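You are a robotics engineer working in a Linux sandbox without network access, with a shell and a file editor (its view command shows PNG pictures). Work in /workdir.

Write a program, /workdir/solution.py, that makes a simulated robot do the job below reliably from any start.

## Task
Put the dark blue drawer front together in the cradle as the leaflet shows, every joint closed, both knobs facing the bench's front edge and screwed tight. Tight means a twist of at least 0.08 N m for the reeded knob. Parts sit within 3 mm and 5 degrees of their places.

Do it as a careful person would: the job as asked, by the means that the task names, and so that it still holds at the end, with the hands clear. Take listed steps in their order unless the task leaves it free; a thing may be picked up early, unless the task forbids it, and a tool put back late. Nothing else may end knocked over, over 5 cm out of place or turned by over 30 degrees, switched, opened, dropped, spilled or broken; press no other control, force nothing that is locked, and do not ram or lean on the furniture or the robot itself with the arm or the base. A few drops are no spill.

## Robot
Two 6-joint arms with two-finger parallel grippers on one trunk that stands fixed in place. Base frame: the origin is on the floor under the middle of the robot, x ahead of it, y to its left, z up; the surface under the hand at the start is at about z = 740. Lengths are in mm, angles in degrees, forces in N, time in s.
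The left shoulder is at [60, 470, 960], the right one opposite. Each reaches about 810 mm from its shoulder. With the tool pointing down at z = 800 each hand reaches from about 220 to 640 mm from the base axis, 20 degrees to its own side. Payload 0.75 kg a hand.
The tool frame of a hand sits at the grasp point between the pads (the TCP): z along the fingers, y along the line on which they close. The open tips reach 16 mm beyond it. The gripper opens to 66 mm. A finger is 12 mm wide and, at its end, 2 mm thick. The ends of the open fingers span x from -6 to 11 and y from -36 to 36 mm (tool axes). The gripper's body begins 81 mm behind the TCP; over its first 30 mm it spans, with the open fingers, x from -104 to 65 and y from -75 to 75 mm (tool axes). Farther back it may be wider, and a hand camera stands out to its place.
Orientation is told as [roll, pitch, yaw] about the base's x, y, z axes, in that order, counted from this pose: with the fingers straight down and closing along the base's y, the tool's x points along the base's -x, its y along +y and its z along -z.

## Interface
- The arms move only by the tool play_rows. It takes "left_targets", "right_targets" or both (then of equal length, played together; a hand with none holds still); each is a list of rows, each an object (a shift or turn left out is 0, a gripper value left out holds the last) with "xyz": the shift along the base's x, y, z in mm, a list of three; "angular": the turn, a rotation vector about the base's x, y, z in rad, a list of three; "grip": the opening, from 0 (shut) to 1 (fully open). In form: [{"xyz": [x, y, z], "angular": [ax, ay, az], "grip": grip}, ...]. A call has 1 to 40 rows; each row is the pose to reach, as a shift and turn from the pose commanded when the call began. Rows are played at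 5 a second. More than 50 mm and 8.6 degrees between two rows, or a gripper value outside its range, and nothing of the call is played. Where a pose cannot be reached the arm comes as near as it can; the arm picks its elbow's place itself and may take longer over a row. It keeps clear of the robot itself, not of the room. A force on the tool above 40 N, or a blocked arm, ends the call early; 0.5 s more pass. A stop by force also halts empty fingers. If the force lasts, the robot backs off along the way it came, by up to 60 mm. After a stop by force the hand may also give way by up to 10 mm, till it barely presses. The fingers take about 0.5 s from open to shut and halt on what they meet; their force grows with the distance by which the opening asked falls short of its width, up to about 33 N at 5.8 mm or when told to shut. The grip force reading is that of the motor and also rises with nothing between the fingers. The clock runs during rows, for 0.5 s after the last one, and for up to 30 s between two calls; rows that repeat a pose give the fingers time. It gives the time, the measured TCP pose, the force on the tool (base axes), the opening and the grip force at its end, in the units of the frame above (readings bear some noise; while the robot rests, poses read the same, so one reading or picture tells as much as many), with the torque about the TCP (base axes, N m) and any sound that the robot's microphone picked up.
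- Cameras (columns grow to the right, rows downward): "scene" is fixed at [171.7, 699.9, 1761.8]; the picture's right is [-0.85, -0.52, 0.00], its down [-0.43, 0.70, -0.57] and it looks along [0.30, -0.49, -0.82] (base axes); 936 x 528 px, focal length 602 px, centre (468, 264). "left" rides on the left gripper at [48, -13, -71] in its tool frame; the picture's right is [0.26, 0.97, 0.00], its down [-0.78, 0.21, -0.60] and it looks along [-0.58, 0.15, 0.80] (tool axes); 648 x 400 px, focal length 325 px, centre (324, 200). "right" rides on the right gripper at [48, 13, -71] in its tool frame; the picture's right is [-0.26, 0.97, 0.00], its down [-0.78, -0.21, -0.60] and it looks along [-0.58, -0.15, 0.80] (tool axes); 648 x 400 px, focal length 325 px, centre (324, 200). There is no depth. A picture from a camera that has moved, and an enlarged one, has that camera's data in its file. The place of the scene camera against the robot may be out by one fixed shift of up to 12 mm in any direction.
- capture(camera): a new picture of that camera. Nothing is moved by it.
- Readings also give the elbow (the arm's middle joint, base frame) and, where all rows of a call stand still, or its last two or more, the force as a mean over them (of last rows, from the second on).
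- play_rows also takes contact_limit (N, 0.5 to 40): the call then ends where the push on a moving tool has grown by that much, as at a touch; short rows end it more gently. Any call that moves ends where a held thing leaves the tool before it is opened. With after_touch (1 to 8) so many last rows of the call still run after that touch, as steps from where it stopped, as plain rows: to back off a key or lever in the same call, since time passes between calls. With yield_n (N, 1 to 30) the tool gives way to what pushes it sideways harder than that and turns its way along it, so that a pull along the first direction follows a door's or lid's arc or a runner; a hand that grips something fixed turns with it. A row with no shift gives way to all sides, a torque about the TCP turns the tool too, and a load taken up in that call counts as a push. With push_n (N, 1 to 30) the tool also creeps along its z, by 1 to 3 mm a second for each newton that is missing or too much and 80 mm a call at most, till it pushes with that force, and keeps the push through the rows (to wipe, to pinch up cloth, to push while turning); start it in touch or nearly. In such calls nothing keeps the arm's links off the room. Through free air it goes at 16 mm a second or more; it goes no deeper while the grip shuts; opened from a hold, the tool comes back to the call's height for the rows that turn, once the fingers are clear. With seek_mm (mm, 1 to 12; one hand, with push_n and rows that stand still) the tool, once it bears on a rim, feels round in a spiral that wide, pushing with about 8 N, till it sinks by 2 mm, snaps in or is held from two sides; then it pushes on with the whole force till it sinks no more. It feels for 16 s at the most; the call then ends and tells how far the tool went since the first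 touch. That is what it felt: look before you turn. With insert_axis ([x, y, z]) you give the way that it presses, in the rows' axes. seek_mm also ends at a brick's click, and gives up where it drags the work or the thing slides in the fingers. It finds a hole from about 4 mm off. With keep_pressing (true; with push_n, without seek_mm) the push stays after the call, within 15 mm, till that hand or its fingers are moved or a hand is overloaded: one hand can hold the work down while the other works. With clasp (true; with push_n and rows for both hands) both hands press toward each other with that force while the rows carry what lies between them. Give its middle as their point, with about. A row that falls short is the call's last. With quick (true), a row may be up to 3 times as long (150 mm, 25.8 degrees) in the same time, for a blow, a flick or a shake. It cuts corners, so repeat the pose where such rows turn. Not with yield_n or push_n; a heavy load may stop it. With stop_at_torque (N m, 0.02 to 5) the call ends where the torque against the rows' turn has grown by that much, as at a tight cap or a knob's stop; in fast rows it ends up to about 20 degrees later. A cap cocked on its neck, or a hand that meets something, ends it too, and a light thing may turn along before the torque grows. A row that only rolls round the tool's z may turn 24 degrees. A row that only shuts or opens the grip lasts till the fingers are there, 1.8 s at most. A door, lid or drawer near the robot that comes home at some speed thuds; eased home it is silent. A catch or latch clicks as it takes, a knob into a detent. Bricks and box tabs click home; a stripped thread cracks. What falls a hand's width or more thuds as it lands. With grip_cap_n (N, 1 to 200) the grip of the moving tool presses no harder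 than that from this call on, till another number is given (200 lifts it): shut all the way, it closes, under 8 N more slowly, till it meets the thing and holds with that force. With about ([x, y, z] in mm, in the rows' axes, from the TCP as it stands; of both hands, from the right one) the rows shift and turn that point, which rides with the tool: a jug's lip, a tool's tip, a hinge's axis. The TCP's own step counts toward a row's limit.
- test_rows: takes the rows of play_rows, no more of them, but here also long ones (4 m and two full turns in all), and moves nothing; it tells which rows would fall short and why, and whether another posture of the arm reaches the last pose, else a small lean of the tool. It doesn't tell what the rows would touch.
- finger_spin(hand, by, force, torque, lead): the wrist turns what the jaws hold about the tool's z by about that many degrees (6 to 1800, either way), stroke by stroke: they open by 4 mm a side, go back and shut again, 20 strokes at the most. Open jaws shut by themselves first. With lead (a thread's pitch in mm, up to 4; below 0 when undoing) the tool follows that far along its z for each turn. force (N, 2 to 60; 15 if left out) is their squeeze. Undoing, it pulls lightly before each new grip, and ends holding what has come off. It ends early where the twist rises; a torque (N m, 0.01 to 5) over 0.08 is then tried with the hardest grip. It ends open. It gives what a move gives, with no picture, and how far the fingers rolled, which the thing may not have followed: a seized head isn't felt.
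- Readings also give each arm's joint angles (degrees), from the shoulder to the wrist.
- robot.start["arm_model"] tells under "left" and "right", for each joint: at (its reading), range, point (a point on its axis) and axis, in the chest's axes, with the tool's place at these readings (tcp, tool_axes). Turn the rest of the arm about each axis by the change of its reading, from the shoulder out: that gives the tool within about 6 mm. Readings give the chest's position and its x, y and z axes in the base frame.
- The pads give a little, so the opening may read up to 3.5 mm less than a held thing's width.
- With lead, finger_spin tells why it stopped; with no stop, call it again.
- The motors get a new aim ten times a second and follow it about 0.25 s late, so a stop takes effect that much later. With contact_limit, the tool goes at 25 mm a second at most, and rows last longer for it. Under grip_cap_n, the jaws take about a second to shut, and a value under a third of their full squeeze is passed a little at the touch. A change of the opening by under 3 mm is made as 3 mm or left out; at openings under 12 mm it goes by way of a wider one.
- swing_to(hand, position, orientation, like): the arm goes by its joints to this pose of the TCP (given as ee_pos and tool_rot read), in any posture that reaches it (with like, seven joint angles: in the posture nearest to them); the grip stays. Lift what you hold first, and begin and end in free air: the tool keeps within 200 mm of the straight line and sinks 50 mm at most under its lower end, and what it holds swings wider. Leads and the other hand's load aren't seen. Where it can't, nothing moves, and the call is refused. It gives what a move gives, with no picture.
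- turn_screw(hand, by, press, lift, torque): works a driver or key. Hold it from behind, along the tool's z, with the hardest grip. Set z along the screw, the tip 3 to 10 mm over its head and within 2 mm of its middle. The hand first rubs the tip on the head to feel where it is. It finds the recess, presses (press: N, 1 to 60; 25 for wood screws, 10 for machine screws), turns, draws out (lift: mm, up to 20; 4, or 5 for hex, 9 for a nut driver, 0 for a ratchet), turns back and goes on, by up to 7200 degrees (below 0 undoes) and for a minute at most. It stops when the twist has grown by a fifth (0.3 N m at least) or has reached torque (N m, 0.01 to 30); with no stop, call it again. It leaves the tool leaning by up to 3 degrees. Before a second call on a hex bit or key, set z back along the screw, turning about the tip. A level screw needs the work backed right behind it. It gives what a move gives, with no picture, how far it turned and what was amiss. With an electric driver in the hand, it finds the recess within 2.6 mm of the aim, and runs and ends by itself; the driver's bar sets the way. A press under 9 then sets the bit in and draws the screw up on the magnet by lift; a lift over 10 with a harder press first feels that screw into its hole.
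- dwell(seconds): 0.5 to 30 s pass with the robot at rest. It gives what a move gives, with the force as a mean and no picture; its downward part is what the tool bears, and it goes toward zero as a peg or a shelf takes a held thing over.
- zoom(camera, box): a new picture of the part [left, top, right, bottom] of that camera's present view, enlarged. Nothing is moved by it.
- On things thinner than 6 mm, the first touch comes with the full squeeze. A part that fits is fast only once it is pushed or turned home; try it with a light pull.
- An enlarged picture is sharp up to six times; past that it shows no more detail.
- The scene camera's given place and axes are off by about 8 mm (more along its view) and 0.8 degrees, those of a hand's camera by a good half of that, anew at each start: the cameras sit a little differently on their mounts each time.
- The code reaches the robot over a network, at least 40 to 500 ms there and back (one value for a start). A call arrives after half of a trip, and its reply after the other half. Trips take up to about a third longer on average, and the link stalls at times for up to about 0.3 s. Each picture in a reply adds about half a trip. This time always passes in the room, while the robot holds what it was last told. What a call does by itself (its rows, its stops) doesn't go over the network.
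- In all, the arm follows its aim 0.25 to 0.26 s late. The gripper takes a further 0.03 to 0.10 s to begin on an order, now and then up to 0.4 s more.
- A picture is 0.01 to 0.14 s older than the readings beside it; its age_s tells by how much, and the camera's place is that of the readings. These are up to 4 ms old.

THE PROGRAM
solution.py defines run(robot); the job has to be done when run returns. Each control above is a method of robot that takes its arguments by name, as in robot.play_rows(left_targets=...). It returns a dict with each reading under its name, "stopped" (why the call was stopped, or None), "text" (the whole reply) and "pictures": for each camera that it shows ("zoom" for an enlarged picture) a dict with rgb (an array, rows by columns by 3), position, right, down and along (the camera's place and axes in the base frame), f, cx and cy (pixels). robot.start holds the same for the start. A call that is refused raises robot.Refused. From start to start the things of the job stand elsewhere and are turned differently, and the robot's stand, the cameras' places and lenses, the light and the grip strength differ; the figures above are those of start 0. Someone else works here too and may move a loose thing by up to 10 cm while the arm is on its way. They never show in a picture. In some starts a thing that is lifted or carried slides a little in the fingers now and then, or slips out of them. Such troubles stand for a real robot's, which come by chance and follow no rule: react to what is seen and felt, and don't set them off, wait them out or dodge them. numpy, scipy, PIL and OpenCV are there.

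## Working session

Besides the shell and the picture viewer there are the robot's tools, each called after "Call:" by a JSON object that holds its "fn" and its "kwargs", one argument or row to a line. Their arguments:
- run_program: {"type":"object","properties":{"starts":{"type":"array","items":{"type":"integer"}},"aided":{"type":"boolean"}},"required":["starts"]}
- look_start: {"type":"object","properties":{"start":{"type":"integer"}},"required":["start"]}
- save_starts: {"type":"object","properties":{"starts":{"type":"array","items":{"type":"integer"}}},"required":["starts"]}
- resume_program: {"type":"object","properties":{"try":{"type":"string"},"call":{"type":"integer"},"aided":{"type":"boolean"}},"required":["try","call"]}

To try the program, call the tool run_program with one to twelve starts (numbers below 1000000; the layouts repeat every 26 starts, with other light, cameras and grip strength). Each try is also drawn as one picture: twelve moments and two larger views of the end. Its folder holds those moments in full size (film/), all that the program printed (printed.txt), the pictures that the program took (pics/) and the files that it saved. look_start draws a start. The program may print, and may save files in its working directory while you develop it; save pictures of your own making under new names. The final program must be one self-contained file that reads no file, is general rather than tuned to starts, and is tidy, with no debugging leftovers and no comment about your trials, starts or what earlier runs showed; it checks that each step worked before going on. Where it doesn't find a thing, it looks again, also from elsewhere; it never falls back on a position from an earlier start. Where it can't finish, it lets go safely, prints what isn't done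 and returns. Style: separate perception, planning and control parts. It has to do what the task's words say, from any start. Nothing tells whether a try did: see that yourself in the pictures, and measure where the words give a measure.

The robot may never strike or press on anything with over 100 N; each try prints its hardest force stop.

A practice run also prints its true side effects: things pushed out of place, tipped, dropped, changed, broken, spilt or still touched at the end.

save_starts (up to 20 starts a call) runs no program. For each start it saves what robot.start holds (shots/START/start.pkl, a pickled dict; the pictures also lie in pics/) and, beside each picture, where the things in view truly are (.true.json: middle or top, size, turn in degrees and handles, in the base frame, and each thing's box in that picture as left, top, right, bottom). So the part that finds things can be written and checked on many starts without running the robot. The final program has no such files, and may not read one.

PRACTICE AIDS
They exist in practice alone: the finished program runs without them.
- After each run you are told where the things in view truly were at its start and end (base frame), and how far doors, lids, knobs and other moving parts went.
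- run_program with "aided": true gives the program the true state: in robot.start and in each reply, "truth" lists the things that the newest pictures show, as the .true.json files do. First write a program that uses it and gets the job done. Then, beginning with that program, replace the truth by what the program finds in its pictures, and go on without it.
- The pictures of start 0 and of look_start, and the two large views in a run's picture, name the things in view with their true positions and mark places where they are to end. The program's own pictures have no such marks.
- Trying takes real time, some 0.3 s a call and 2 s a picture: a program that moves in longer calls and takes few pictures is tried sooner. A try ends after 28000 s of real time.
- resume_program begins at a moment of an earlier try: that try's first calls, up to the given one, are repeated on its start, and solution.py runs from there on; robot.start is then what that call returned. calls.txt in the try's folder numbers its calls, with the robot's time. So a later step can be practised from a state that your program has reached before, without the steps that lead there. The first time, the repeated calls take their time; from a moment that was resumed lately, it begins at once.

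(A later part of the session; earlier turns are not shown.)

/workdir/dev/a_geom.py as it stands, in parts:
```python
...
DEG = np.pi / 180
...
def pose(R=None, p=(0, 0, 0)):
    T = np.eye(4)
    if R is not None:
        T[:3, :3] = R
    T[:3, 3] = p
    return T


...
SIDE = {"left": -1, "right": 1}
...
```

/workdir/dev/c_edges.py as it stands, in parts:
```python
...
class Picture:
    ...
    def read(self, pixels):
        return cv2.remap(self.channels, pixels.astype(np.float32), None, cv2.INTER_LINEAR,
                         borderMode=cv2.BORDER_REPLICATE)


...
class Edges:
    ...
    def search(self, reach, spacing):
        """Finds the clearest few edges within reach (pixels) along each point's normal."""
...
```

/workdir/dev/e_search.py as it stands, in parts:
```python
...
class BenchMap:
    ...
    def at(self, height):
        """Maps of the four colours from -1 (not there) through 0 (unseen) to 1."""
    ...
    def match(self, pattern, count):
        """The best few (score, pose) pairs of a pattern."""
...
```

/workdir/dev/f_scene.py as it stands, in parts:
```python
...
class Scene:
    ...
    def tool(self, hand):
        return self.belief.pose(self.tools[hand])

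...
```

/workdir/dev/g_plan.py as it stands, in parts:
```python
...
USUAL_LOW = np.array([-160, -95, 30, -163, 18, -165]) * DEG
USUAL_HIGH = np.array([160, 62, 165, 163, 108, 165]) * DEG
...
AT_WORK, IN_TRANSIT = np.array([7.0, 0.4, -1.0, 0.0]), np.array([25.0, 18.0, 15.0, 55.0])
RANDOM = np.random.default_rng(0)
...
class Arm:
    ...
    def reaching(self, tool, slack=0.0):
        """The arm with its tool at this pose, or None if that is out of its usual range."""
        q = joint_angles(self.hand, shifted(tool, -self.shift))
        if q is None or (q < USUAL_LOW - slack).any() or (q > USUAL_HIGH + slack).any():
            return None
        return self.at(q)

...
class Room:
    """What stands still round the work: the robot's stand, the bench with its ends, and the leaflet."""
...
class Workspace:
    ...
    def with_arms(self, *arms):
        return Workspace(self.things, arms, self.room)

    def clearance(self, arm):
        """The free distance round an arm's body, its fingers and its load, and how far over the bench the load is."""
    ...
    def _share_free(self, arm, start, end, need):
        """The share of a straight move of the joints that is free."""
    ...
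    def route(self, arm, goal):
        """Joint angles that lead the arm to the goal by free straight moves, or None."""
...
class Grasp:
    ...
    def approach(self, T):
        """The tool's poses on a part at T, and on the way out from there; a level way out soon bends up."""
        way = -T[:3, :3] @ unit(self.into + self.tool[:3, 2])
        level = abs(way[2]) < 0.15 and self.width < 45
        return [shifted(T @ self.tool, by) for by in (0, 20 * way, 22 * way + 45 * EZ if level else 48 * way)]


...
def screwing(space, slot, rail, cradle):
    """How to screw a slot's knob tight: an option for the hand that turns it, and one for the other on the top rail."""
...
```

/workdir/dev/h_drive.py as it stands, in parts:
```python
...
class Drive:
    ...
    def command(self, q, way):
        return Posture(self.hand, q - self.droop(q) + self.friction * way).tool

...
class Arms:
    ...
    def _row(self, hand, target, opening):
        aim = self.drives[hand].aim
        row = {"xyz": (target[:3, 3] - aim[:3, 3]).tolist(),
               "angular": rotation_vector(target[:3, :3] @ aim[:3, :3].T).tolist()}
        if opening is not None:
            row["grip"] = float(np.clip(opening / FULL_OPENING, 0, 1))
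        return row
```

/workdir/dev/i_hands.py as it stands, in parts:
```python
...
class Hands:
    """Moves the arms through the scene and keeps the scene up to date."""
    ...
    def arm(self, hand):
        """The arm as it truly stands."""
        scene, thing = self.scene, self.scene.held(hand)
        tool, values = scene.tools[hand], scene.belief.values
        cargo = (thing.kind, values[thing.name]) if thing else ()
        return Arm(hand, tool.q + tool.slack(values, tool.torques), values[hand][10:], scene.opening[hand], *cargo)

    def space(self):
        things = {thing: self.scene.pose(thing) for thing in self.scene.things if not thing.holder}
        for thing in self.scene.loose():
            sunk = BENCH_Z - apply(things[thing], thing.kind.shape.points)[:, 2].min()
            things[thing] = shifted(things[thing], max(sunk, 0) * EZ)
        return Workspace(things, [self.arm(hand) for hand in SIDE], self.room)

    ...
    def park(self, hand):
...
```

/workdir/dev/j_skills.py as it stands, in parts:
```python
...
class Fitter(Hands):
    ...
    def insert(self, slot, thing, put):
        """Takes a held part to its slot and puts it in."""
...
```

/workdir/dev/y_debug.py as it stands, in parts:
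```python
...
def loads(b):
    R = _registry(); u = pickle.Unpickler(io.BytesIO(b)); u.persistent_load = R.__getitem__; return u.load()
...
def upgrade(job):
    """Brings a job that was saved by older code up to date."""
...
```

```bash
cd /workdir && cat dev/h_drive.py; sed -n '/^def shoulder/,$p' dev/a_geom.py
```

```text
# ======================================================================================
# Control: driving the soft arms
# ======================================================================================


class Drive:
    """Turns wanted joint readings into commands. It learns the arm's sag and friction as it goes.

    Rows count from a commanded pose that the robot doesn't tell, so that is estimated too.
    """

    STIFFNESS = np.array([43, 265, 227, 10.4, 37, 10.4])
    SMALLEST_MOVE = np.array([0.03, 0.03, 0.04, 0.1, 0.08, 0.12]) * DEG

    def __init__(self, hand, q):
        self.hand, self.q, self.load = hand, q, (0.0, np.zeros(3))
        self.sag = np.array([0.23, 0.07, 0.75, 0.4]) * DEG
        self.friction = np.array([0.19, 1.0, 0.45, 0.18, 0.27, 0.21]) * DEG
        self.cov = np.diag(np.r_[np.zeros(6), np.array([0.05, 0.04, 0.4, 0.4]) * DEG, 0.15 * self.friction] ** 2)
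        self.forget_aim(q)

    def forget_aim(self, q):
        """Takes the command to be the one that would leave the arm at q."""
        self.q, self.way = q, np.zeros(6)
        self.aim = self.command(q, self.way)
        self.cov[:6, :] = self.cov[:, :6] = 0
        self.cov[:6, :6] = np.diag(np.r_[np.full(3, 2 * DEG), np.full(3, 12)] ** 2)
        self.learn(q)

    def droop(self, q):
        posture = Posture(self.hand, q)
        own = posture.weight_torques()
        return np.r_[0, self.sag, 0] * own + (posture.weight_torques(*self.load) - own) / self.STIFFNESS

    def command(self, q, way):
        return Posture(self.hand, q - self.droop(q) + self.friction * way).tool

    def commands(self, path):
        """The poses to command for a path of joint readings, pushing each joint the way it has to go."""
        poses, rest, way = [], self.q, np.zeros(6)
        for q in path:
            moves = np.abs(q - rest) > self.SMALLEST_MOVE
            way, rest = np.where(moves, np.sign(q - rest), way), np.where(moves, q, rest)
            poses.append(self.command(q, way))
        self.way = way
        return poses

    def lead(self, q, force, point):
        """How far beyond q the joints must be sent to press with a force (N) at a point."""
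        return Posture(self.hand, q).twists().T @ np.r_[cross(point, force), force] / 1000 / self.STIFFNESS

    def learn(self, q):
        """Takes in where the joints came to rest in free air."""
        aimed = joint_angles(self.hand, self.aim)
        travel, self.q = np.abs(q - self.q).max(), q
        if aimed is None:
            return
        self.cov[:6, :6] += np.diag(np.r_[np.full(3, 0.1 * DEG), np.full(3, 0.3)] ** 2) * (1 + 6 * min(travel, 0.5))
        posture = Posture(self.hand, aimed)
        errors = twists(posture.tool)
        errors[3:, 3:] = np.eye(3)
        rates = np.c_[np.linalg.lstsq(posture.twists(), errors, rcond=1e-6)[0],
                      np.diag(posture.weight_torques())[:, 1:5], -np.diag(self.way)]
        noise = np.where(self.way != 0, 0.06 * DEG, 0.7 * self.friction)
        gain = self.cov @ rates.T @ np.linalg.inv(rates @ self.cov @ rates.T + np.diag(noise ** 2))
        step = gain @ (q - aimed - self.droop(q) + self.friction * self.way)
        self.cov = self.cov - gain @ rates @ self.cov
        self.aim = pose(self.aim[:3, :3] @ rotation(step[:3]), self.aim[:3, 3] + step[3:6])
        self.sag, self.friction = self.sag + step[6:10], np.maximum(self.friction + step[10:], 0.05 * DEG)


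class Arms:
    """The robot's two arms: plays paths of joint readings and keeps the latest readings."""

    ROW_SHIFT, ROW_TURN, ROW_ROLL, ROWS = 49.0, 8.4 * DEG, 23 * DEG, 40

    def __init__(self, robot):
        self.robot = robot
        self.take(robot.start)
        self.drives = {hand: Drive(hand, self.q[hand]) for hand in SIDE}

    def take(self, reply):
        self.reply = reply
        self.q = {hand: joint_angles(hand, tool_reading(reply, hand)) for hand in SIDE}
        for hand, q in self.q.items():
            if q is None:
                self.q[hand] = np.delete(reply[hand + "_joint angles"], 2) * DEG
        self.opening = {hand: reply[hand + "_grip_width"] for hand in SIDE}
        return reply

    def follow(self, paths, openings=None, free=True, **options):
        """Plays a path for each hand named; returns why it was stopped, or None."""
        stopped = self.play({hand: self.drives[hand].commands(path) for hand, path in paths.items()},
                            openings, **options)
        if free and not stopped:
            for hand in paths:
                self.drives[hand].learn(self.q[hand])
        return stopped

    def play(self, commands, openings=None, **options):
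        """Commands a list of poses for each hand named, in rows that are short enough."""
        count = max(map(len, commands.values()))
        steps = [{hand: self.drives[hand].aim for hand in commands}]
        for k in range(count):
            last, step = steps[-1], {hand: poses[min(k, len(poses) - 1)] for hand, poses in commands.items()}
            size = max(np.max(np.divide(gap(last[hand], step[hand]), (self.ROW_SHIFT, self.ROW_TURN)))
                       for hand in step)
            pieces = int(size) + 1
            steps += [{hand: blend(last[hand], step[hand], n / pieces) for hand in step}
                      for n in range(1, pieces + 1)]
        for first in range(1, len(steps), self.ROWS):
            chunk = steps[first:first + self.ROWS]
            rows = {hand + "_targets": [self._row(hand, step[hand], (openings or {}).get(hand)) for step in chunk]
                    for hand in commands}
            stopped = self.take(self.robot.play_rows(**rows, **options))["stopped"]
            for hand in commands:
                self.drives[hand].aim = chunk[-1][hand]
                if stopped:
                    self.drives[hand].forget_aim(self.q[hand])
            if stopped:
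                return stopped
        return None

    def twist(self, hand, moves, squeeze):
        """Makes some moves, each an opening and then an angle of the last joint; returns the torque at the end."""
        drive, rows, rolled = self.drives[hand], [], 0.0
        start = joint_angles(hand, drive.aim)[5]
        for opening, angle in moves:
            goal = SIDE[hand] * (angle - start)
            rows += [{"angular": (roll * drive.aim[:3, 2]).tolist(), "grip": opening / FULL_OPENING}
                     for roll in np.linspace(rolled, goal, int(abs(goal - rolled) / self.ROW_ROLL) + 2)]
            rolled = goal
        reply = self.take(self.robot.play_rows(**{hand + "_targets": rows}, grip_cap_n=squeeze))
        drive.aim, drive.q = drive.aim @ pose(rot_z(rolled)), self.q[hand]
        if reply["stopped"]:
            drive.forget_aim(self.q[hand])
        return -np.dot(reply[hand + "_wrist_torque"], tool_reading(reply, hand)[:3, 2])

    def _row(self, hand, target, opening):
        aim = self.drives[hand].aim
        row = {"xyz": (target[:3, 3] - aim[:3, 3]).tolist(),
               "angular": rotation_vector(target[:3, :3] @ aim[:3, :3].T).tolist()}
        if opening is not None:
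            row["grip"] = float(np.clip(opening / FULL_OPENING, 0, 1))
        return row
def shoulder(hand):
    return np.array([60.0, -470.0 * SIDE[hand], 960.0])


class Posture:
    """An arm at the joint angles q: its elbow, wrist, tool pose and joint axes."""

    def __init__(self, hand, q):
        s = SIDE[hand]
        heading = rot_z(s * q[0])
        upper = heading @ rot_y(q[1] + ELBOW_OFFSET)
        fore = heading @ rot_y(q[1] + q[2])
        rolled = fore @ rot_z(s * q[3])
        tool = rolled @ rot_y(q[4]) @ rot_z(s * q[5])
        self.hand, self.q, self.shoulder = hand, q, shoulder(hand)
        self.elbow = self.shoulder + UPPER_ARM * upper[:, 2]
        self.wrist = self.elbow + FOREARM * fore[:, 2]
        self.tool = pose(tool, self.wrist + HAND_LENGTH * tool[:, 2])
        self.upper_frame, self.fore_frame = pose(upper, self.shoulder), pose(rolled, self.elbow)
        self.axes = np.array([s * EZ, heading[:, 1], heading[:, 1], s * fore[:, 2], rolled[:, 1], s * tool[:, 2]])
        self.pivots = np.array([self.shoulder, self.shoulder, self.elbow, self.wrist, self.wrist, self.wrist])

    def twists(self):
        return np.hstack([self.axes, cross(self.pivots, self.axes)]).T

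    def weight_torques(self, load=0.0, load_at=(0, 0, 0)):
        """What the arm's weight and a load (kg, at a point in tool axes) ask of each joint, in N m."""
        masses = ((0.8, (self.shoulder + self.elbow) / 2, 2),
                  (0.75, 0.45 * self.elbow + 0.55 * self.wrist, 3),
                  (0.75, apply(self.tool, (-8, 0, -120)), 6),
                  (load, apply(self.tool, load_at), 6))
        torques = np.zeros(6)
        for mass, centre, joints in masses:
            torques[:joints] -= 9.81e-3 * mass * cross(self.axes, centre - self.pivots)[:joints, 2]
        return torques


def joint_angles(hand, tool):
    """The joint angles for a tool pose, elbow up and wrist unflipped; None if it is too far."""
    s = SIDE[hand]
    w = tool[:3, 3] - HAND_LENGTH * tool[:3, 2] - shoulder(hand)
    d = np.sqrt(w @ w)
    if not 60 < d < UPPER_ARM + FOREARM - 0.01:
        return None
    heading = np.arctan2(w[1], w[0])
    lift = (np.arctan2(np.hypot(w[0], w[1]), w[2]) - ELBOW_OFFSET
            - np.arccos((UPPER_ARM ** 2 + d * d - FOREARM ** 2) / (2 * UPPER_ARM * d)))
    bend = np.arccos((d * d - UPPER_ARM ** 2 - FOREARM ** 2) / (2 * UPPER_ARM * FOREARM)) + ELBOW_OFFSET
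    M = (rot_z(heading) @ rot_y(lift + bend)).T @ tool[:3, :3]
    return np.array([s * heading, lift, bend, s * np.arctan2(M[1, 2], M[0, 2]),
                     np.arccos(min(1.0, max(-1.0, M[2, 2]))), s * np.arctan2(M[2, 1], -M[2, 0])])


def tool_reading(reply, hand):
    roll, pitch, yaw = np.array(reply[hand + "_tool_rot"]) * DEG
    return pose(rot_z(yaw) @ rot_y(pitch) @ rot_x(roll) @ TOOL_DOWN, reply[hand + "_ee_pos"])


def camera_reading(picture):
    return pose(axes_from(picture["along"], picture["down"]), picture["position"])


def nominal_mount(hand):
    """Where the hand's camera should sit in tool axes."""
    s = SIDE[hand]
    return pose(axes_from((-0.5761, -0.1529 * s, 0.803), (-0.7761, -0.206 * s, -0.596)), (47.8, 13.0 * s, -71.0))
```

```bash
cd /workdir && sed -n 325,392p dev/g_plan.py; ls runs/022_start14/state07*; cat > exp/t1.py <<'EOF'
import sys; sys.path.insert(0,'/workdir/exp')
from off import *
for n in (716,719):
    S,V,W=loads(open(f'/workdir/runs/022_start14/look{n:04d}.pkl','rb').read())
    print(n,{h:(S.tools[h].q/DEG).round() for h in SIDE},{h:S.tool(h)[:3,3].round() for h in SIDE})
job=upgrade(loads(open(glob.glob('/workdir/runs/022_start14/state0711*')[0],'rb').read()))
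S=job.scene; slot=job.slots[-1]
turner,holder=screwing(job.space(),slot,job.top.thing,S.pose(S.cradle))
print(turner.arm.hand,(turner.arm.q/DEG).round(),holder.arm.hand,[(job.arm(holder.arm.hand).reaching(t,1).q/DEG).round() for t in holder.grasp.approach(S.pose(job.top.thing))],holder.arm.tool[:3,3])
EOF
python3 exp/t1.py
```

```text
        return self.base.nominal(cradle) @ self.offset if self.base else cradle

    def leading_points(self):
        """The points of the part that enter first."""
        ahead = self.kind.probes @ (self.way @ self.offset[:3, :3])
        return self.kind.probes[ahead > ahead.max() - 1]

    def raised(self, lift):
        """The part's pose on its base when it is still so far from home."""
        return shifted(self.offset, -lift * self.way)

    def staging(self):
        """The part's pose on its base at the end of its way through free air."""
        return shifted(self.raised(self.depth + 12), (25 + 25 * self.way[0]) * EZ)

    def socket(self, poses):
        """The pose that the base would have if the guides, whose poses are given by thing, stood on it exactly."""
        if not self.guides:
            return poses(self.base.thing)
        points = np.array([(0, y, z) for z in (-60, 60) for y in (-12, 12)])
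        return best_fit(np.vstack([apply(slot.offset, points) for slot in self.guides]),
                        np.vstack([apply(poses(slot.thing), points) for slot in self.guides]),
                        np.tile([0.1, 0.1, 1, 1], len(self.guides)))

    def nudges(self, entry):
        """The shifts with which to try an entry, one after the other."""
        close = self.entries[entry]
        return [a * close + b * cross(self.way, close)
                for a, b in ((0, 0), (0, 0), (0, 0), (1.6, 0), (-1.6, 0), (0, 1.6), (0, -1.6), (3, 0), (-3, 0))]


def assembly():
    """The leaflet's steps, each a list of slots; the first slot is the cradle itself."""
    height, mortise = (RAIL_HEIGHT + UPRIGHT_HEIGHT) / 2, {TENON: EX, TENON - GROOVE: EY}
    cradle = Slot("cradle", CRADLE, None, None, {})
    rail = Slot("bottom rail", RAIL, cradle, pose(None, (PLATE + RAIL_HEIGHT / 2) * EZ), {22: EX})
    stiles = [Slot(hand + " stile", STILE, rail, pose(rot_z(np.pi * (s < 0)), (0, -s * STILE_Y, height)), mortise)
              for hand, s in SIDE.items()]
    muntin = Slot("muntin", MUNTIN, rail, pose(None, height * EZ), mortise)
    panels = [Slot(hand + " panel", PANEL, rail, pose(None, (0, -s * PANEL_Y, height)), {129: EY, 109: EX}, [stile, muntin])
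              for (hand, s), stile in zip(SIDE.items(), stiles)]
    top = Slot("top rail", RAIL, rail, shifted(HALF_TURN_X, 2 * height * EZ), mortise, stiles + [muntin])
    knobs = [Slot(hand + " knob", KNOB, panel, pose(None, -4 * EX), {STUD: EZ}, way=EX, stop=THREAD - 1)
             for hand, panel in zip(SIDE, panels)]
    return [[cradle], [rail], stiles, [muntin], panels, [top], knobs]


class Option:
    """A way to do something with one hand, and what it costs."""

    def __init__(self, cost, arm, grasp, **details):
        self.cost, self.arm, self.grasp = cost, arm, grasp
        self.__dict__.update(details)


def cheapest(options):
    return min((option for option in options if option), key=lambda option: option.cost, default=None)


def effort(arms, clear):
    """The cost of some postures and of their least clearance."""
    return max(strain(arm.q) for arm in arms) + 1.5 * np.exp(-(clear[0] - AT_WORK[0]) / 12)


class Planner:
    """Chooses hands, grasps and meeting places for one part that is to go into one slot."""

    def __init__(self, space, thing, slot=None, avoid=()):
716 {'left': array([  1.,   1., 130.,   6.,   9., -71.]), 'right': array([ 70.,  55.,  76., -97.,  78.,  67.])} {'left': array([484., 460., 919.]), 'right': array([418.,   8., 892.])}
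719 {'left': array([ 45.,  -3., 120., -16.,  53., -31.]), 'right': array([ 70.,  55.,  75., -97.,  78.,  67.])} {'left': array([340., 251., 934.]), 'right': array([417.,   8., 891.])}ls: cannot access 'runs/022_start14/state07*': No such file or directory
Traceback (most recent call last):
  File "/workdir/exp/t1.py", line 6, in <module>
    job=upgrade(loads(open(glob.glob('/workdir/runs/022_start14/state0711*')[0],'rb').read()))
                           ~~~~~~~~~~~~~~~~~~~~~~~~~~~~~~~~~~~~~~~~~~~~~~~~~^^^
IndexError: list index out of range
```

```bash
cd /workdir && ls runs/022_start14/state*; cat > exp/t1.py <<'EOF'
import sys; sys.path.insert(0,'/workdir/exp')
from off import *
for n in (688,693,704,710,716,719):
    S,V,W=loads(open(f'/workdir/runs/022_start14/look{n:04d}.pkl','rb').read())
    print(n,{h:(S.tools[h].q/DEG).round() for h in SIDE},{h:S.tool(h)[:3,3].round() for h in SIDE})
f=[f for f in sorted(glob.glob('/workdir/runs/022_start14/state*')) if int(f.split('state')[1][:4])<=712][-1]; print(f)
job=upgrade(loads(open(f,'rb').read()))
S=job.scene; slot=job.slots[-1]
turner,holder=screwing(job.space(),slot,job.top.thing,S.pose(S.cradle))
print(turner.arm.hand,(turner.arm.q/DEG).round(),holder.arm.hand,[(job.arm(holder.arm.hand).reaching(t,1).q/DEG).round() for t in holder.grasp.approach(S.pose(job.top.thing))],holder.arm.tool[:3,3])
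print('start',(job.arm('left').q/DEG).round())
sp=job.space().with_arms(turner.arm)
for k in range(5): print([(q/DEG).round() for q in sp.route(job.arm('left'),holder.arm.q)])
EOF
python3 exp/t1.py; sed -n 705,716p runs/022_start14/calls.txt
```

```text
runs/022_start14/state0109_t170.70.pkl
688 {'left': array([ 76.,  11., 149., -99.,  75.,  40.]), 'right': array([ 70.,  53.,  77., -97.,  77.,  37.])} {'left': array([307., 257., 917.]), 'right': array([418.,   4., 897.])}
693 {'left': array([ 32.,  34.,  93.,  -5., 125.,  28.]), 'right': array([ 70.,  60.,  74., -98.,  78.,  41.])} {'left': array([295., 336., 925.]), 'right': array([416.,   6., 847.])}
704 {'left': array([ 32.,  35.,  92.,  -5., 125.,  28.]), 'right': array([ 68.,  61.,  72., -99.,  77.,  40.])} {'left': array([296., 336., 926.]), 'right': array([436.,   5., 847.])}
710 {'left': array([ 32.,  35.,  92.,  -5., 125.,  28.]), 'right': array([  70.,   52.,   80., -100.,   76.,  130.])} {'left': array([296., 336., 925.]), 'right': array([415.,   4., 890.])}
716 {'left': array([  1.,   1., 130.,   6.,   9., -71.]), 'right': array([ 70.,  55.,  76., -97.,  78.,  67.])} {'left': array([484., 460., 919.]), 'right': array([418.,   8., 892.])}
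719 {'left': array([ 45.,  -3., 120., -16.,  53., -31.]), 'right': array([ 70.,  55.,  75., -97.,  78.,  67.])} {'left': array([340., 251., 934.]), 'right': array([417.,   8., 891.])}
/workdir/runs/022_start14/state0109_t170.70.pkl
705 947.5 s play_rows
706 948.2 s play_rows
707 949.5 s play_rows
708 951.9 s play_rows
709 952.0 s capture
710 952.1 s capture
711 953.4 s dwell
712 956.8 s play_rows
713 965.7 s play_rows
714 966.5 s play_rows
715 966.6 s capture
716 966.8 s captureTraceback (most recent call last):
  File "/workdir/exp/t1.py", line 9, in <module>
    turner,holder=screwing(job.space(),slot,job.top.thing,S.pose(S.cradle))
                  ~~~~~~~~^^^^^^^^^^^^^^^^^^^^^^^^^^^^^^^^^^^^^^^^^^^^^^^^^
  File "/workdir/dev/g_plan.py", line 553, in screwing
    planner, turners = Planner(space.with_thing(slot.base.thing, panel), slot.thing), []
                               ~~~~~~~~~~~~~~~~^^^^^^^^^^^^^^^^^^^^^^^^
  File "/workdir/dev/g_plan.py", line 120, in with_thing
    return Workspace(things, self.arms, self.room)
  File "/workdir/dev/g_plan.py", line 115, in __init__
    self.blocks = stacked(room.placed + [(T, thing.kind.blocks) for thing, T in things.items()])
                                             ^^^^^^^^^^
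AttributeError: 'NoneType' object has no attribute 'kind'
```

```bash
cd /workdir && ls -la runs/022_start14/state*; ls runs/022_start*/state* | wc -l; ls runs | head -40 | tr '\n' ' '; grep -rhi -o ".\{0,160\}\(short\|nearest\|could not\|can't reach\|out of reach\).\{0,200\}" runs/00*/printed.txt runs/01*/printed.txt runs/0*/log.txt runs/0*/calls.txt 2>/dev/null | grep -v SETBACK | grep -v "^Setback" | cut -c1-380 | sort | uniq | head -20; sed -n 686,694p runs/022_start14/calls.txt
```

```text
-rw-r--r-- 1 agent agent 12372334 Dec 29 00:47 runs/022_start14/state0109_t170.70.pkl
85
003_start0 004_start0 005_start0 006_start18 006_start22 006_start3 006_start7 007_start3 008_start0 009_start0 009_start1 009_start12 009_start4 010_start20 010_start3 011_start3 011_start5 011_start7 011_start8 012_start3 012_start5 012_start7 012_start8 013_start7 014_start7 015_start7 016_start0 017_start7 018_start0 018_start1 018_start10 018_start12 018_start13 018_start17 018_start2 018_start20 018_start23 018_start4 018_start6 018_start9 10 846 0 [0. 0. 1.] left hand would fall short: row 1, 2, 3, 4, 5, 6, 7, 8, 9, 10, 11, 12, 13, 14, 15, 16, 17, 18, 19, 20, 21 (row 1: the arm would meet the other arm; short by 168.0 mm and 123.0 degrees; no clear posture reaches the last pose fr
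10 846 90 [ 0.  1. -0.] left hand would fall short: row 1, 2, 3, 4, 5, 6, 7, 8, 9, 10, 11, 12, 13, 14, 15, 16, 17, 18, 19, 20, 21 (row 1: the arm would meet the other arm; short by 125.0 mm and 61.0 degrees; no clear posture reaches the last pose fro
170 830 0 [0. 0. 1.] left hand would fall short: row 14, 15, 16, 17, 18, 19, 20, 21 (row 14: the arm would meet the robot's body; short by 7.0 mm and 0.0 degrees; no clear posture reaches the last pose from here; it does with the tool turned by [0.0, 11.0, -11.0] degrees about the base axes)
170 830 90 [ 0.  1. -0.] left hand would fall short: row 14, 15, 16, 17, 18, 19, 20, 21 (row 14: the arm would meet the robot's body; short by 7.0 mm and 0.0 degrees; no clear posture reaches the last pose from here; it does with the tool turned by [0.0, 15.0, 0.0] degrees about the base axes)
170 846 0 [0. 0. 1.] left hand would fall short: row 15, 16, 17, 18, 19, 20, 21 (row 15: the arm would meet the robot's body; short by 5.0 mm and 0.0 degrees; no clear posture reaches the last pose from here; it does with the tool turned by [0.0, 0.0, -15.0] degrees about the base axes)
170 846 90 [ 0.  1. -0.] left hand would fall short: row 15, 16, 17, 18, 19, 20, 21 (row 15: the arm would meet the robot's body; short by 4.0 mm and 0.0 degrees; no clear posture reaches the last pose from here; it does with the tool turned by [0.0, 15.0, 0.0] degrees about the base axes)
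TEXT left hand would fall short: row 2 (row 2: joint 2 at its end (1 is at the shoulder); short by 108.0 mm and 0.0 degrees; no clear posture reaches the last pose from here)
{'stopped': None, 'left hand would fall short': 'row 2 (row 2: joint 2 at its end (1 is at the shoulder); short by 108.0 mm and 0.0 degrees; no clear posture reaches the last pose from here)'} []
686 926.0 s play_rows
687 927.0 s play_rows
688 927.1 s capture
689 928.9 s play_rows
690 933.8 s play_rows
691 937.5 s play_rows
692 937.6 s capture
693 937.7 s capture
694 938.7 s play_rows
```

```bash
cd /workdir && cp solution.py /tmp/solution_022.py && cat > solution.py <<'EOF'
import numpy as np, re
def run(robot):
    def go(tag, total, n, turn=(0,0,0), **k):
        r = robot.play_rows(left_targets=[{"xyz": (np.array(total, float) * (i + 1) / n).tolist(), "angular": (np.array(turn, float) * (i + 1) / n).tolist()} for i in range(n)], **k)
        print(tag, r["time"], r["left_ee_pos"], r["left_tool_rot"], r["left_joint angles"], r["stopped"], [k for k in r if not re.match("left_|right_|chest|time|text|pictures|stopped", k)])
        print("   ", " | ".join(l for l in r["text"].split("\n") if not re.match(r"(left_|right_|time|chest)", l)))
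    print(robot.start["left_ee_pos"], robot.start["right_ee_pos"])
    d = np.array(robot.start["right_ee_pos"]) - robot.start["left_ee_pos"]
    go("into other", d, 10)
    go("zero", (0, 0, 0), 1)
    go("back 100", (0, 100, 0), 4)
    go("back 100", (0, 100, 0), 4)
    go("far", (700, 0, 0), 20)
    go("zero", (0, 0, 0), 1)
    go("back 100", (-100, 0, 0), 4)
    go("back 200", (-200, 0, 0), 6)
    r = robot.play_rows(left_targets=[{"xyz": [0, 0, 0], "angular": [0, 0.14 * k, 0]} for k in list(range(1, 13)) + list(range(11, -1, -1))])
    print("there and back", r["time"], r["left_ee_pos"], r["left_tool_rot"], r["left_joint angles"], r["stopped"], r["text"])
    go("zero", (0, 0, 0), 1)
EOF
```

```text
(no output)
```

Call:
{"fn": "run_program", "kwargs": {
  "starts": [0],
  "aided": true
}}

```text
start 0: the program ran to its end; ended at 15 s after 10 calls; force stops 1, the hardest at 40 N; side effects: none; picture: runs/023_start0/film.png
truly, at the start (base frame, mm): frame rail middle [394.0, 100.0, 762.0], turned -88.0 degrees; frame rail middle [310.0, 102.0, 750.0], turned -88.0 degrees; frame stile middle [320.0, 384.0, 750.0], turned 2.0 degrees; frame muntin middle [412.0, 423.0, 750.0], turned 5.0 degrees; frame stile middle [496.0, 386.0, 750.0], turned 1.0 degrees; infill panel middle [569.0, -10.0, 756.0], turned 87.0 degrees; infill panel middle [391.0, -352.0, 750.0], turned 55.0 degrees; reeded knob middle [556.0, 391.0, 754.0], turned 169.0 degrees; reeded knob middle [459.0, -138.0, 754.0], turned -161.0 degrees
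truly, at the end (base frame, mm): frame rail middle [394.0, 100.0, 762.0], turned -88.0 degrees; frame rail middle [310.0, 102.0, 750.0], turned -88.0 degrees; frame stile middle [320.0, 384.0, 750.0], turned 2.0 degrees; frame muntin middle [412.0, 423.0, 750.0], turned 5.0 degrees; frame stile middle [496.0, 386.0, 750.0], turned 1.0 degrees; infill panel middle [569.0, -10.0, 756.0], turned 87.0 degrees; infill panel middle [391.0, -352.0, 750.0], turned 55.0 degrees; reeded knob middle [556.0, 391.0, 754.0], turned 169.0 degrees; reeded knob middle [459.0, -138.0, 754.0], turned -161.0 degrees
e arm can', "left joints allow a turn about the tool's z of", 'stops so far', 'truth']
    left hand out of reach, approached as far as the arm can: row 7 (row 7: the arm is stretched; short by 25.0 mm and 0.0 degrees) | left joints allow a turn about the tool's z of: [190.0, -150.0] | stops so far: 1, the hardest at 40 N
zero 8.9 [556.0, 276.0, 1052.5] [1.2, -1.3, 2.2] [22.0, 47.7, 0.0, 15.7, -1.8, 116.0, 23.3] None ["left joints allow a turn about the tool's z of", 'stops so far', 'truth']
    left joints allow a turn about the tool's z of: [190.0, -150.0] | stops so far: 1, the hardest at 40 N
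back 100 10.4 [462.1, 276.0, 1039.1] [2.2, 0.3, 2.2] [26.6, 18.4, 0.0, 69.1, -1.8, 93.8, 28.6] None ["left joints allow a turn about the tool's z of", 'stops so far', 'truth']
    left joints allow a turn about the tool's z of: [200.0, -140.0] | stops so far: 1, the hardest at 40 N
back 200 12.2 [262.5, 274.4, 1050.3] [2.0, -0.8, 2.3] [45.4, -14.0, 0.0, 107.0, -1.9, 88.0, 47.7] None ["left joints allow a turn about the tool's z of", 'stops so far', 'truth']
    left joints allow a turn about the tool's z of: [220.0, -120.0] | stops so far: 1, the hardest at 40 N
there and back 14.4 [256.5, 276.5, 1053.4] [5.2, 56.3, 5.0] [28.5, 12.4, 0.0, 92.3, 27.9, 125.2, 36.2] None time: 14.4
left_ee_pos: [256.5, 276.5, 1053.4]
left_tool_rot: [5.2, 56.3, 5.0]
left_ft_force: [-7.1, 2.5, -0.7]
left_wrist_torque: [-0.04, -0.27, 0.08]
left_grip_width: 62.0
left_gripper_force: 0.1
left_joint angles: [28.5, 12.4, 0.0, 92.3, 27.9, 125.2, 36.2]
left_elbow: [168.1, 412.0, 1240.1]
left hand out of reach, approached as far as the arm can: row 8 (row 8: joint 5 at its end (1 is at the shoulder); short by 1.0 mm and 6.0 degrees)
right_ee_pos: [293.0, -51.2, 1058.4]
right_tool_rot: [-1.7, 0.2, -1.2]
right_ft_force: [-0.7, -0.7, 0.5]
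right_wrist_torque: [-0.14, 0.03, -0.01]
right_grip_width: 66.0
right_gripper_force: 0.2
right_joint angles: [61.1, 27.4, 0.0, 51.2, -0.6, 103.0, 62.1]
right_elbow: [151.8, -303.0, 1199.0]
left joints allow a turn about the tool's z of: [210.0, -130.0]
chest position: [-0.0, -0.1, 960.0]
chest axes: [[1.0, 0.0, 0.0], [0.0, 1.0, 0.0], [0.0, 0.0, 1.0]]
stops so far: 1, the hardest at 40 N
zero 15.2 [256.4, 276.5, 1053.2] [5.3, 56.6, 5.0] [28.5, 12.6, 0.0, 92.3, 27.9, 125.3, 36.2] None ["left joints allow a turn about the tool's z of", 'stops so far', 'truth']
    left joints allow a turn about the tool's z of: [210.0, -130.0] | stops so far: 1, the hardest at 40 N
```

```bash
cd /workdir && cp /tmp/solution_022.py solution.py; head -c 3500 runs/023_start0/printed.txt; cat runs/023_start0/calls.txt
```

```text
[354.5, 222.8, 1027.0] [287.0, -40.7, 1052.8]
into other 2.2 [342.1, 74.3, 1045.5] [2.6, -1.1, 2.7] [55.4, 28.5, 0.0, 51.9, -2.3, 101.2, 57.7] stopped in row 9 (left hand): the force on the tool passed its limit at 40 N (the readings are from after the stop) (hand on the other arm); the commanded pose is now the measured one ['left hand out of reach, approached as far as the arm can', "left joints allow a turn about the tool's z of", 'stops so far', 'truth']
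    left hand out of reach, approached as far as the arm can: row 8 (row 8: the arm would meet the other arm; short by 24.0 mm and 0.0 degrees) | left joints allow a turn about the tool's z of: [230.0, -110.0] | stops so far: 1, the hardest at 40 N | stopped in row 9 (left hand): the force on the tool passed its limit at 40 N (the readings are from after the stop) (hand on the other arm); the commanded pose is now the measured one
zero 3.0 [340.7, 74.1, 1042.2] [2.8, -0.9, 2.5] [55.6, 28.5, 0.0, 52.6, -2.3, 100.8, 57.7] None ["left joints allow a turn about the tool's z of", 'stops so far', 'truth']
    left joints allow a turn about the tool's z of: [230.0, -110.0] | stops so far: 1, the hardest at 40 N
back 100 4.5 [338.1, 171.4, 1043.6] [2.8, -0.5, 2.1] [48.1, 10.8, 0.0, 79.3, -2.2, 91.8, 50.2] None ["left joints allow a turn about the tool's z of", 'stops so far', 'truth']
    left joints allow a turn about the tool's z of: [220.0, -120.0] | stops so far: 1, the hardest at 40 N
back 100 5.9 [338.9, 272.6, 1047.2] [2.3, -0.4, 2.2] [36.5, -2.6, 0.0, 95.6, -2.0, 88.1, 38.7] None ["left joints allow a turn about the tool's z of", 'stops so far', 'truth']
    left joints allow a turn about the tool's z of: [210.0, -130.0] | stops so far: 1, the hardest at 40 N
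far 8.1 [555.9, 275.9, 1052.5] [1.2, -1.3, 2.2] [22.0, 47.7, 0.0, 15.7, -1.8, 115.9, 23.3] None ['left hand out of reach, approached as far as the arm can', "left joints allow a turn about the tool's z of", 'stops so far', 'truth']
    left hand out of reach, approached as far as the arm can: row 7 (row 7: the arm is stretched; short by 25.0 mm and 0.0 degrees) | left joints allow a turn about the tool's z of: [190.0, -150.0] | stops so far: 1, the hardest at 40 N
zero 8.9 [556.0, 276.0, 1052.5] [1.2, -1.3, 2.2] [22.0, 47.7, 0.0, 15.7, -1.8, 116.0, 23.3] None ["left joints allow a turn about the tool's z of", 'stops so far', 'truth']
    left joints allow a turn about the tool's z of: [190.0, -150.0] | stops so far: 1, the hardest at 40 N
back 100 10.4 [462.1, 276.0, 1039.1] [2.2, 0.3, 2.2] [26.6, 18.4, 0.0, 69.1, -1.8, 93.8, 28.6] None ["left joints allow a turn about the tool's z of", 'stops so far', 'truth']
    left joints allow a turn about the tool's z of: [200.0, -140.0] | stops so far: 1, the hardest at 40 N
back 200 12.2 [262.5, 274.4, 1050.3] [2.0, -0.8, 2.3] [45.4, -14.0, 0.0, 107.0, -1.9, 88.0, 47.7] None ["left joints allow a turn about the tool's z of", 'stops so far', 'truth']
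    left joints allow a turn about the tool's z of: [220.0, -120.0] | stops so far: 1, the hardest at 40 N
there and back 14.4 [256.5, 276.5, 1053.4] [5.2, 56.3, 5.0] [28.5, 12.4, 0.0, 92.3, 27.9, 125.2, 36.2] None time: 14.4
left_ee_pos: [256.5, 276.5, 1053.4]
left_tool_rot: [5.2, 56.3, 5.0]
left_ft_force: [-7.1, 2.5, -0.7]
left_wrist_torque: [-0.04, -0.27, 0.08]
left_grip_width: 62.0
left_gripper_force: 0.1
left_joint angles: [28.5, 12.4, 0.0, 92.3, 27.9, 125.2, 36.2]
left_elbow: [168.1, 412.0, 1240.1]
left hand out of reach, approached a1 2.2 s play_rows
2 3.0 s play_rows
3 4.5 s play_rows
4 5.9 s play_rows
5 8.1 s play_rows
6 8.9 s play_rows
7 10.4 s play_rows
8 12.2 s play_rows
9 14.4 s play_rows
10 15.2 s play_rows
```

```bash
cd /workdir && cat b.sh && cat > exp/probe_reach.py <<'EOF'


def run(robot):
    import re
    np.set_printoptions(precision=0, suppress=True, linewidth=200)
    H = Hands(robot); H.room = Room(H.room.middle, pose(None, (3000, 0, 0)))
    for h in SIDE: H.park(h)
    out = open("reach.txt", "w")
    for hand in SIDE:
        arm, space = H.arm(hand), H.space(); n = 0
        while n < 350:
            q = RANDOM.uniform(USUAL_LOW, USUAL_HIGH); q[0] = RANDOM.uniform(-60, 110) * DEG
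            c = space.clearance(arm.at(q))
            if (c < IN_TRANSIT - 10).any(): continue
            if space._share_free(arm, arm.q, q, IN_TRANSIT - 12) < 1: continue
            n += 1
            path = [arm.q + (q - arm.q) * k / 38 for k in range(1, 39)]
            rows = [H.arms._row(hand, H.arms.drives[hand].command(p, np.zeros(6)), None) for p in path]
            try: t = robot.test_rows(**{hand + "_targets": rows})["text"]
            except robot.Refused as e: t = "REFUSED " + str(e)
            m = re.search(r"\(row (\d+): ([^;]*); (short[^;)]*)", t)
            k = int(m.group(1)) - 1 if m else 37
            print(hand, "BAD" if m else "ok", (path[k] / DEG).tolist(), "|", m.group(2) + " " + m.group(3) if m else t[:60], file=out, flush=True)
EOF
./b.sh dev/[a-i]_*.py exp/probe_reach.py; tail -3 solution.py
```

```text
#!/bin/bash
cat "$@" > /workdir/solution.py
            m = re.search(r"\(row (\d+): ([^;]*); (short[^;)]*)", t)
            k = int(m.group(1)) - 1 if m else 37
            print(hand, "BAD" if m else "ok", (path[k] / DEG).tolist(), "|", m.group(2) + " " + m.group(3) if m else t[:60], file=out, flush=True)
```

Call:
{"fn": "run_program", "kwargs": {
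  "starts": [0],
  "aided": true
}}

```text
start 0: the program ran to its end; ended at 78 s after 702 calls; force stops 0; side effects: none; picture: runs/024_start0/film.png
truly, at the start (base frame, mm): frame rail middle [394.0, 100.0, 762.0], turned -88.0 degrees; frame rail middle [310.0, 102.0, 750.0], turned -88.0 degrees; frame stile middle [320.0, 384.0, 750.0], turned 2.0 degrees; frame muntin middle [412.0, 423.0, 750.0], turned 5.0 degrees; frame stile middle [496.0, 386.0, 750.0], turned 1.0 degrees; infill panel middle [569.0, -10.0, 756.0], turned 87.0 degrees; infill panel middle [391.0, -352.0, 750.0], turned 55.0 degrees; reeded knob middle [556.0, 391.0, 754.0], turned 169.0 degrees; reeded knob middle [459.0, -138.0, 754.0], turned -161.0 degrees
truly, at the end (base frame, mm): frame rail middle [394.0, 100.0, 762.0], turned -88.0 degrees; frame rail middle [310.0, 102.0, 750.0], turned -88.0 degrees; frame stile middle [320.0, 384.0, 750.0], turned 2.0 degrees; frame muntin middle [412.0, 423.0, 750.0], turned 5.0 degrees; frame stile middle [496.0, 386.0, 750.0], turned 1.0 degrees; infill panel middle [569.0, -10.0, 756.0], turned 87.0 degrees; infill panel middle [391.0, -352.0, 750.0], turned 55.0 degrees; reeded knob middle [556.0, 391.0, 754.0], turned 169.0 degrees; reeded knob middle [459.0, -138.0, 754.0], turned -161.0 degrees
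```

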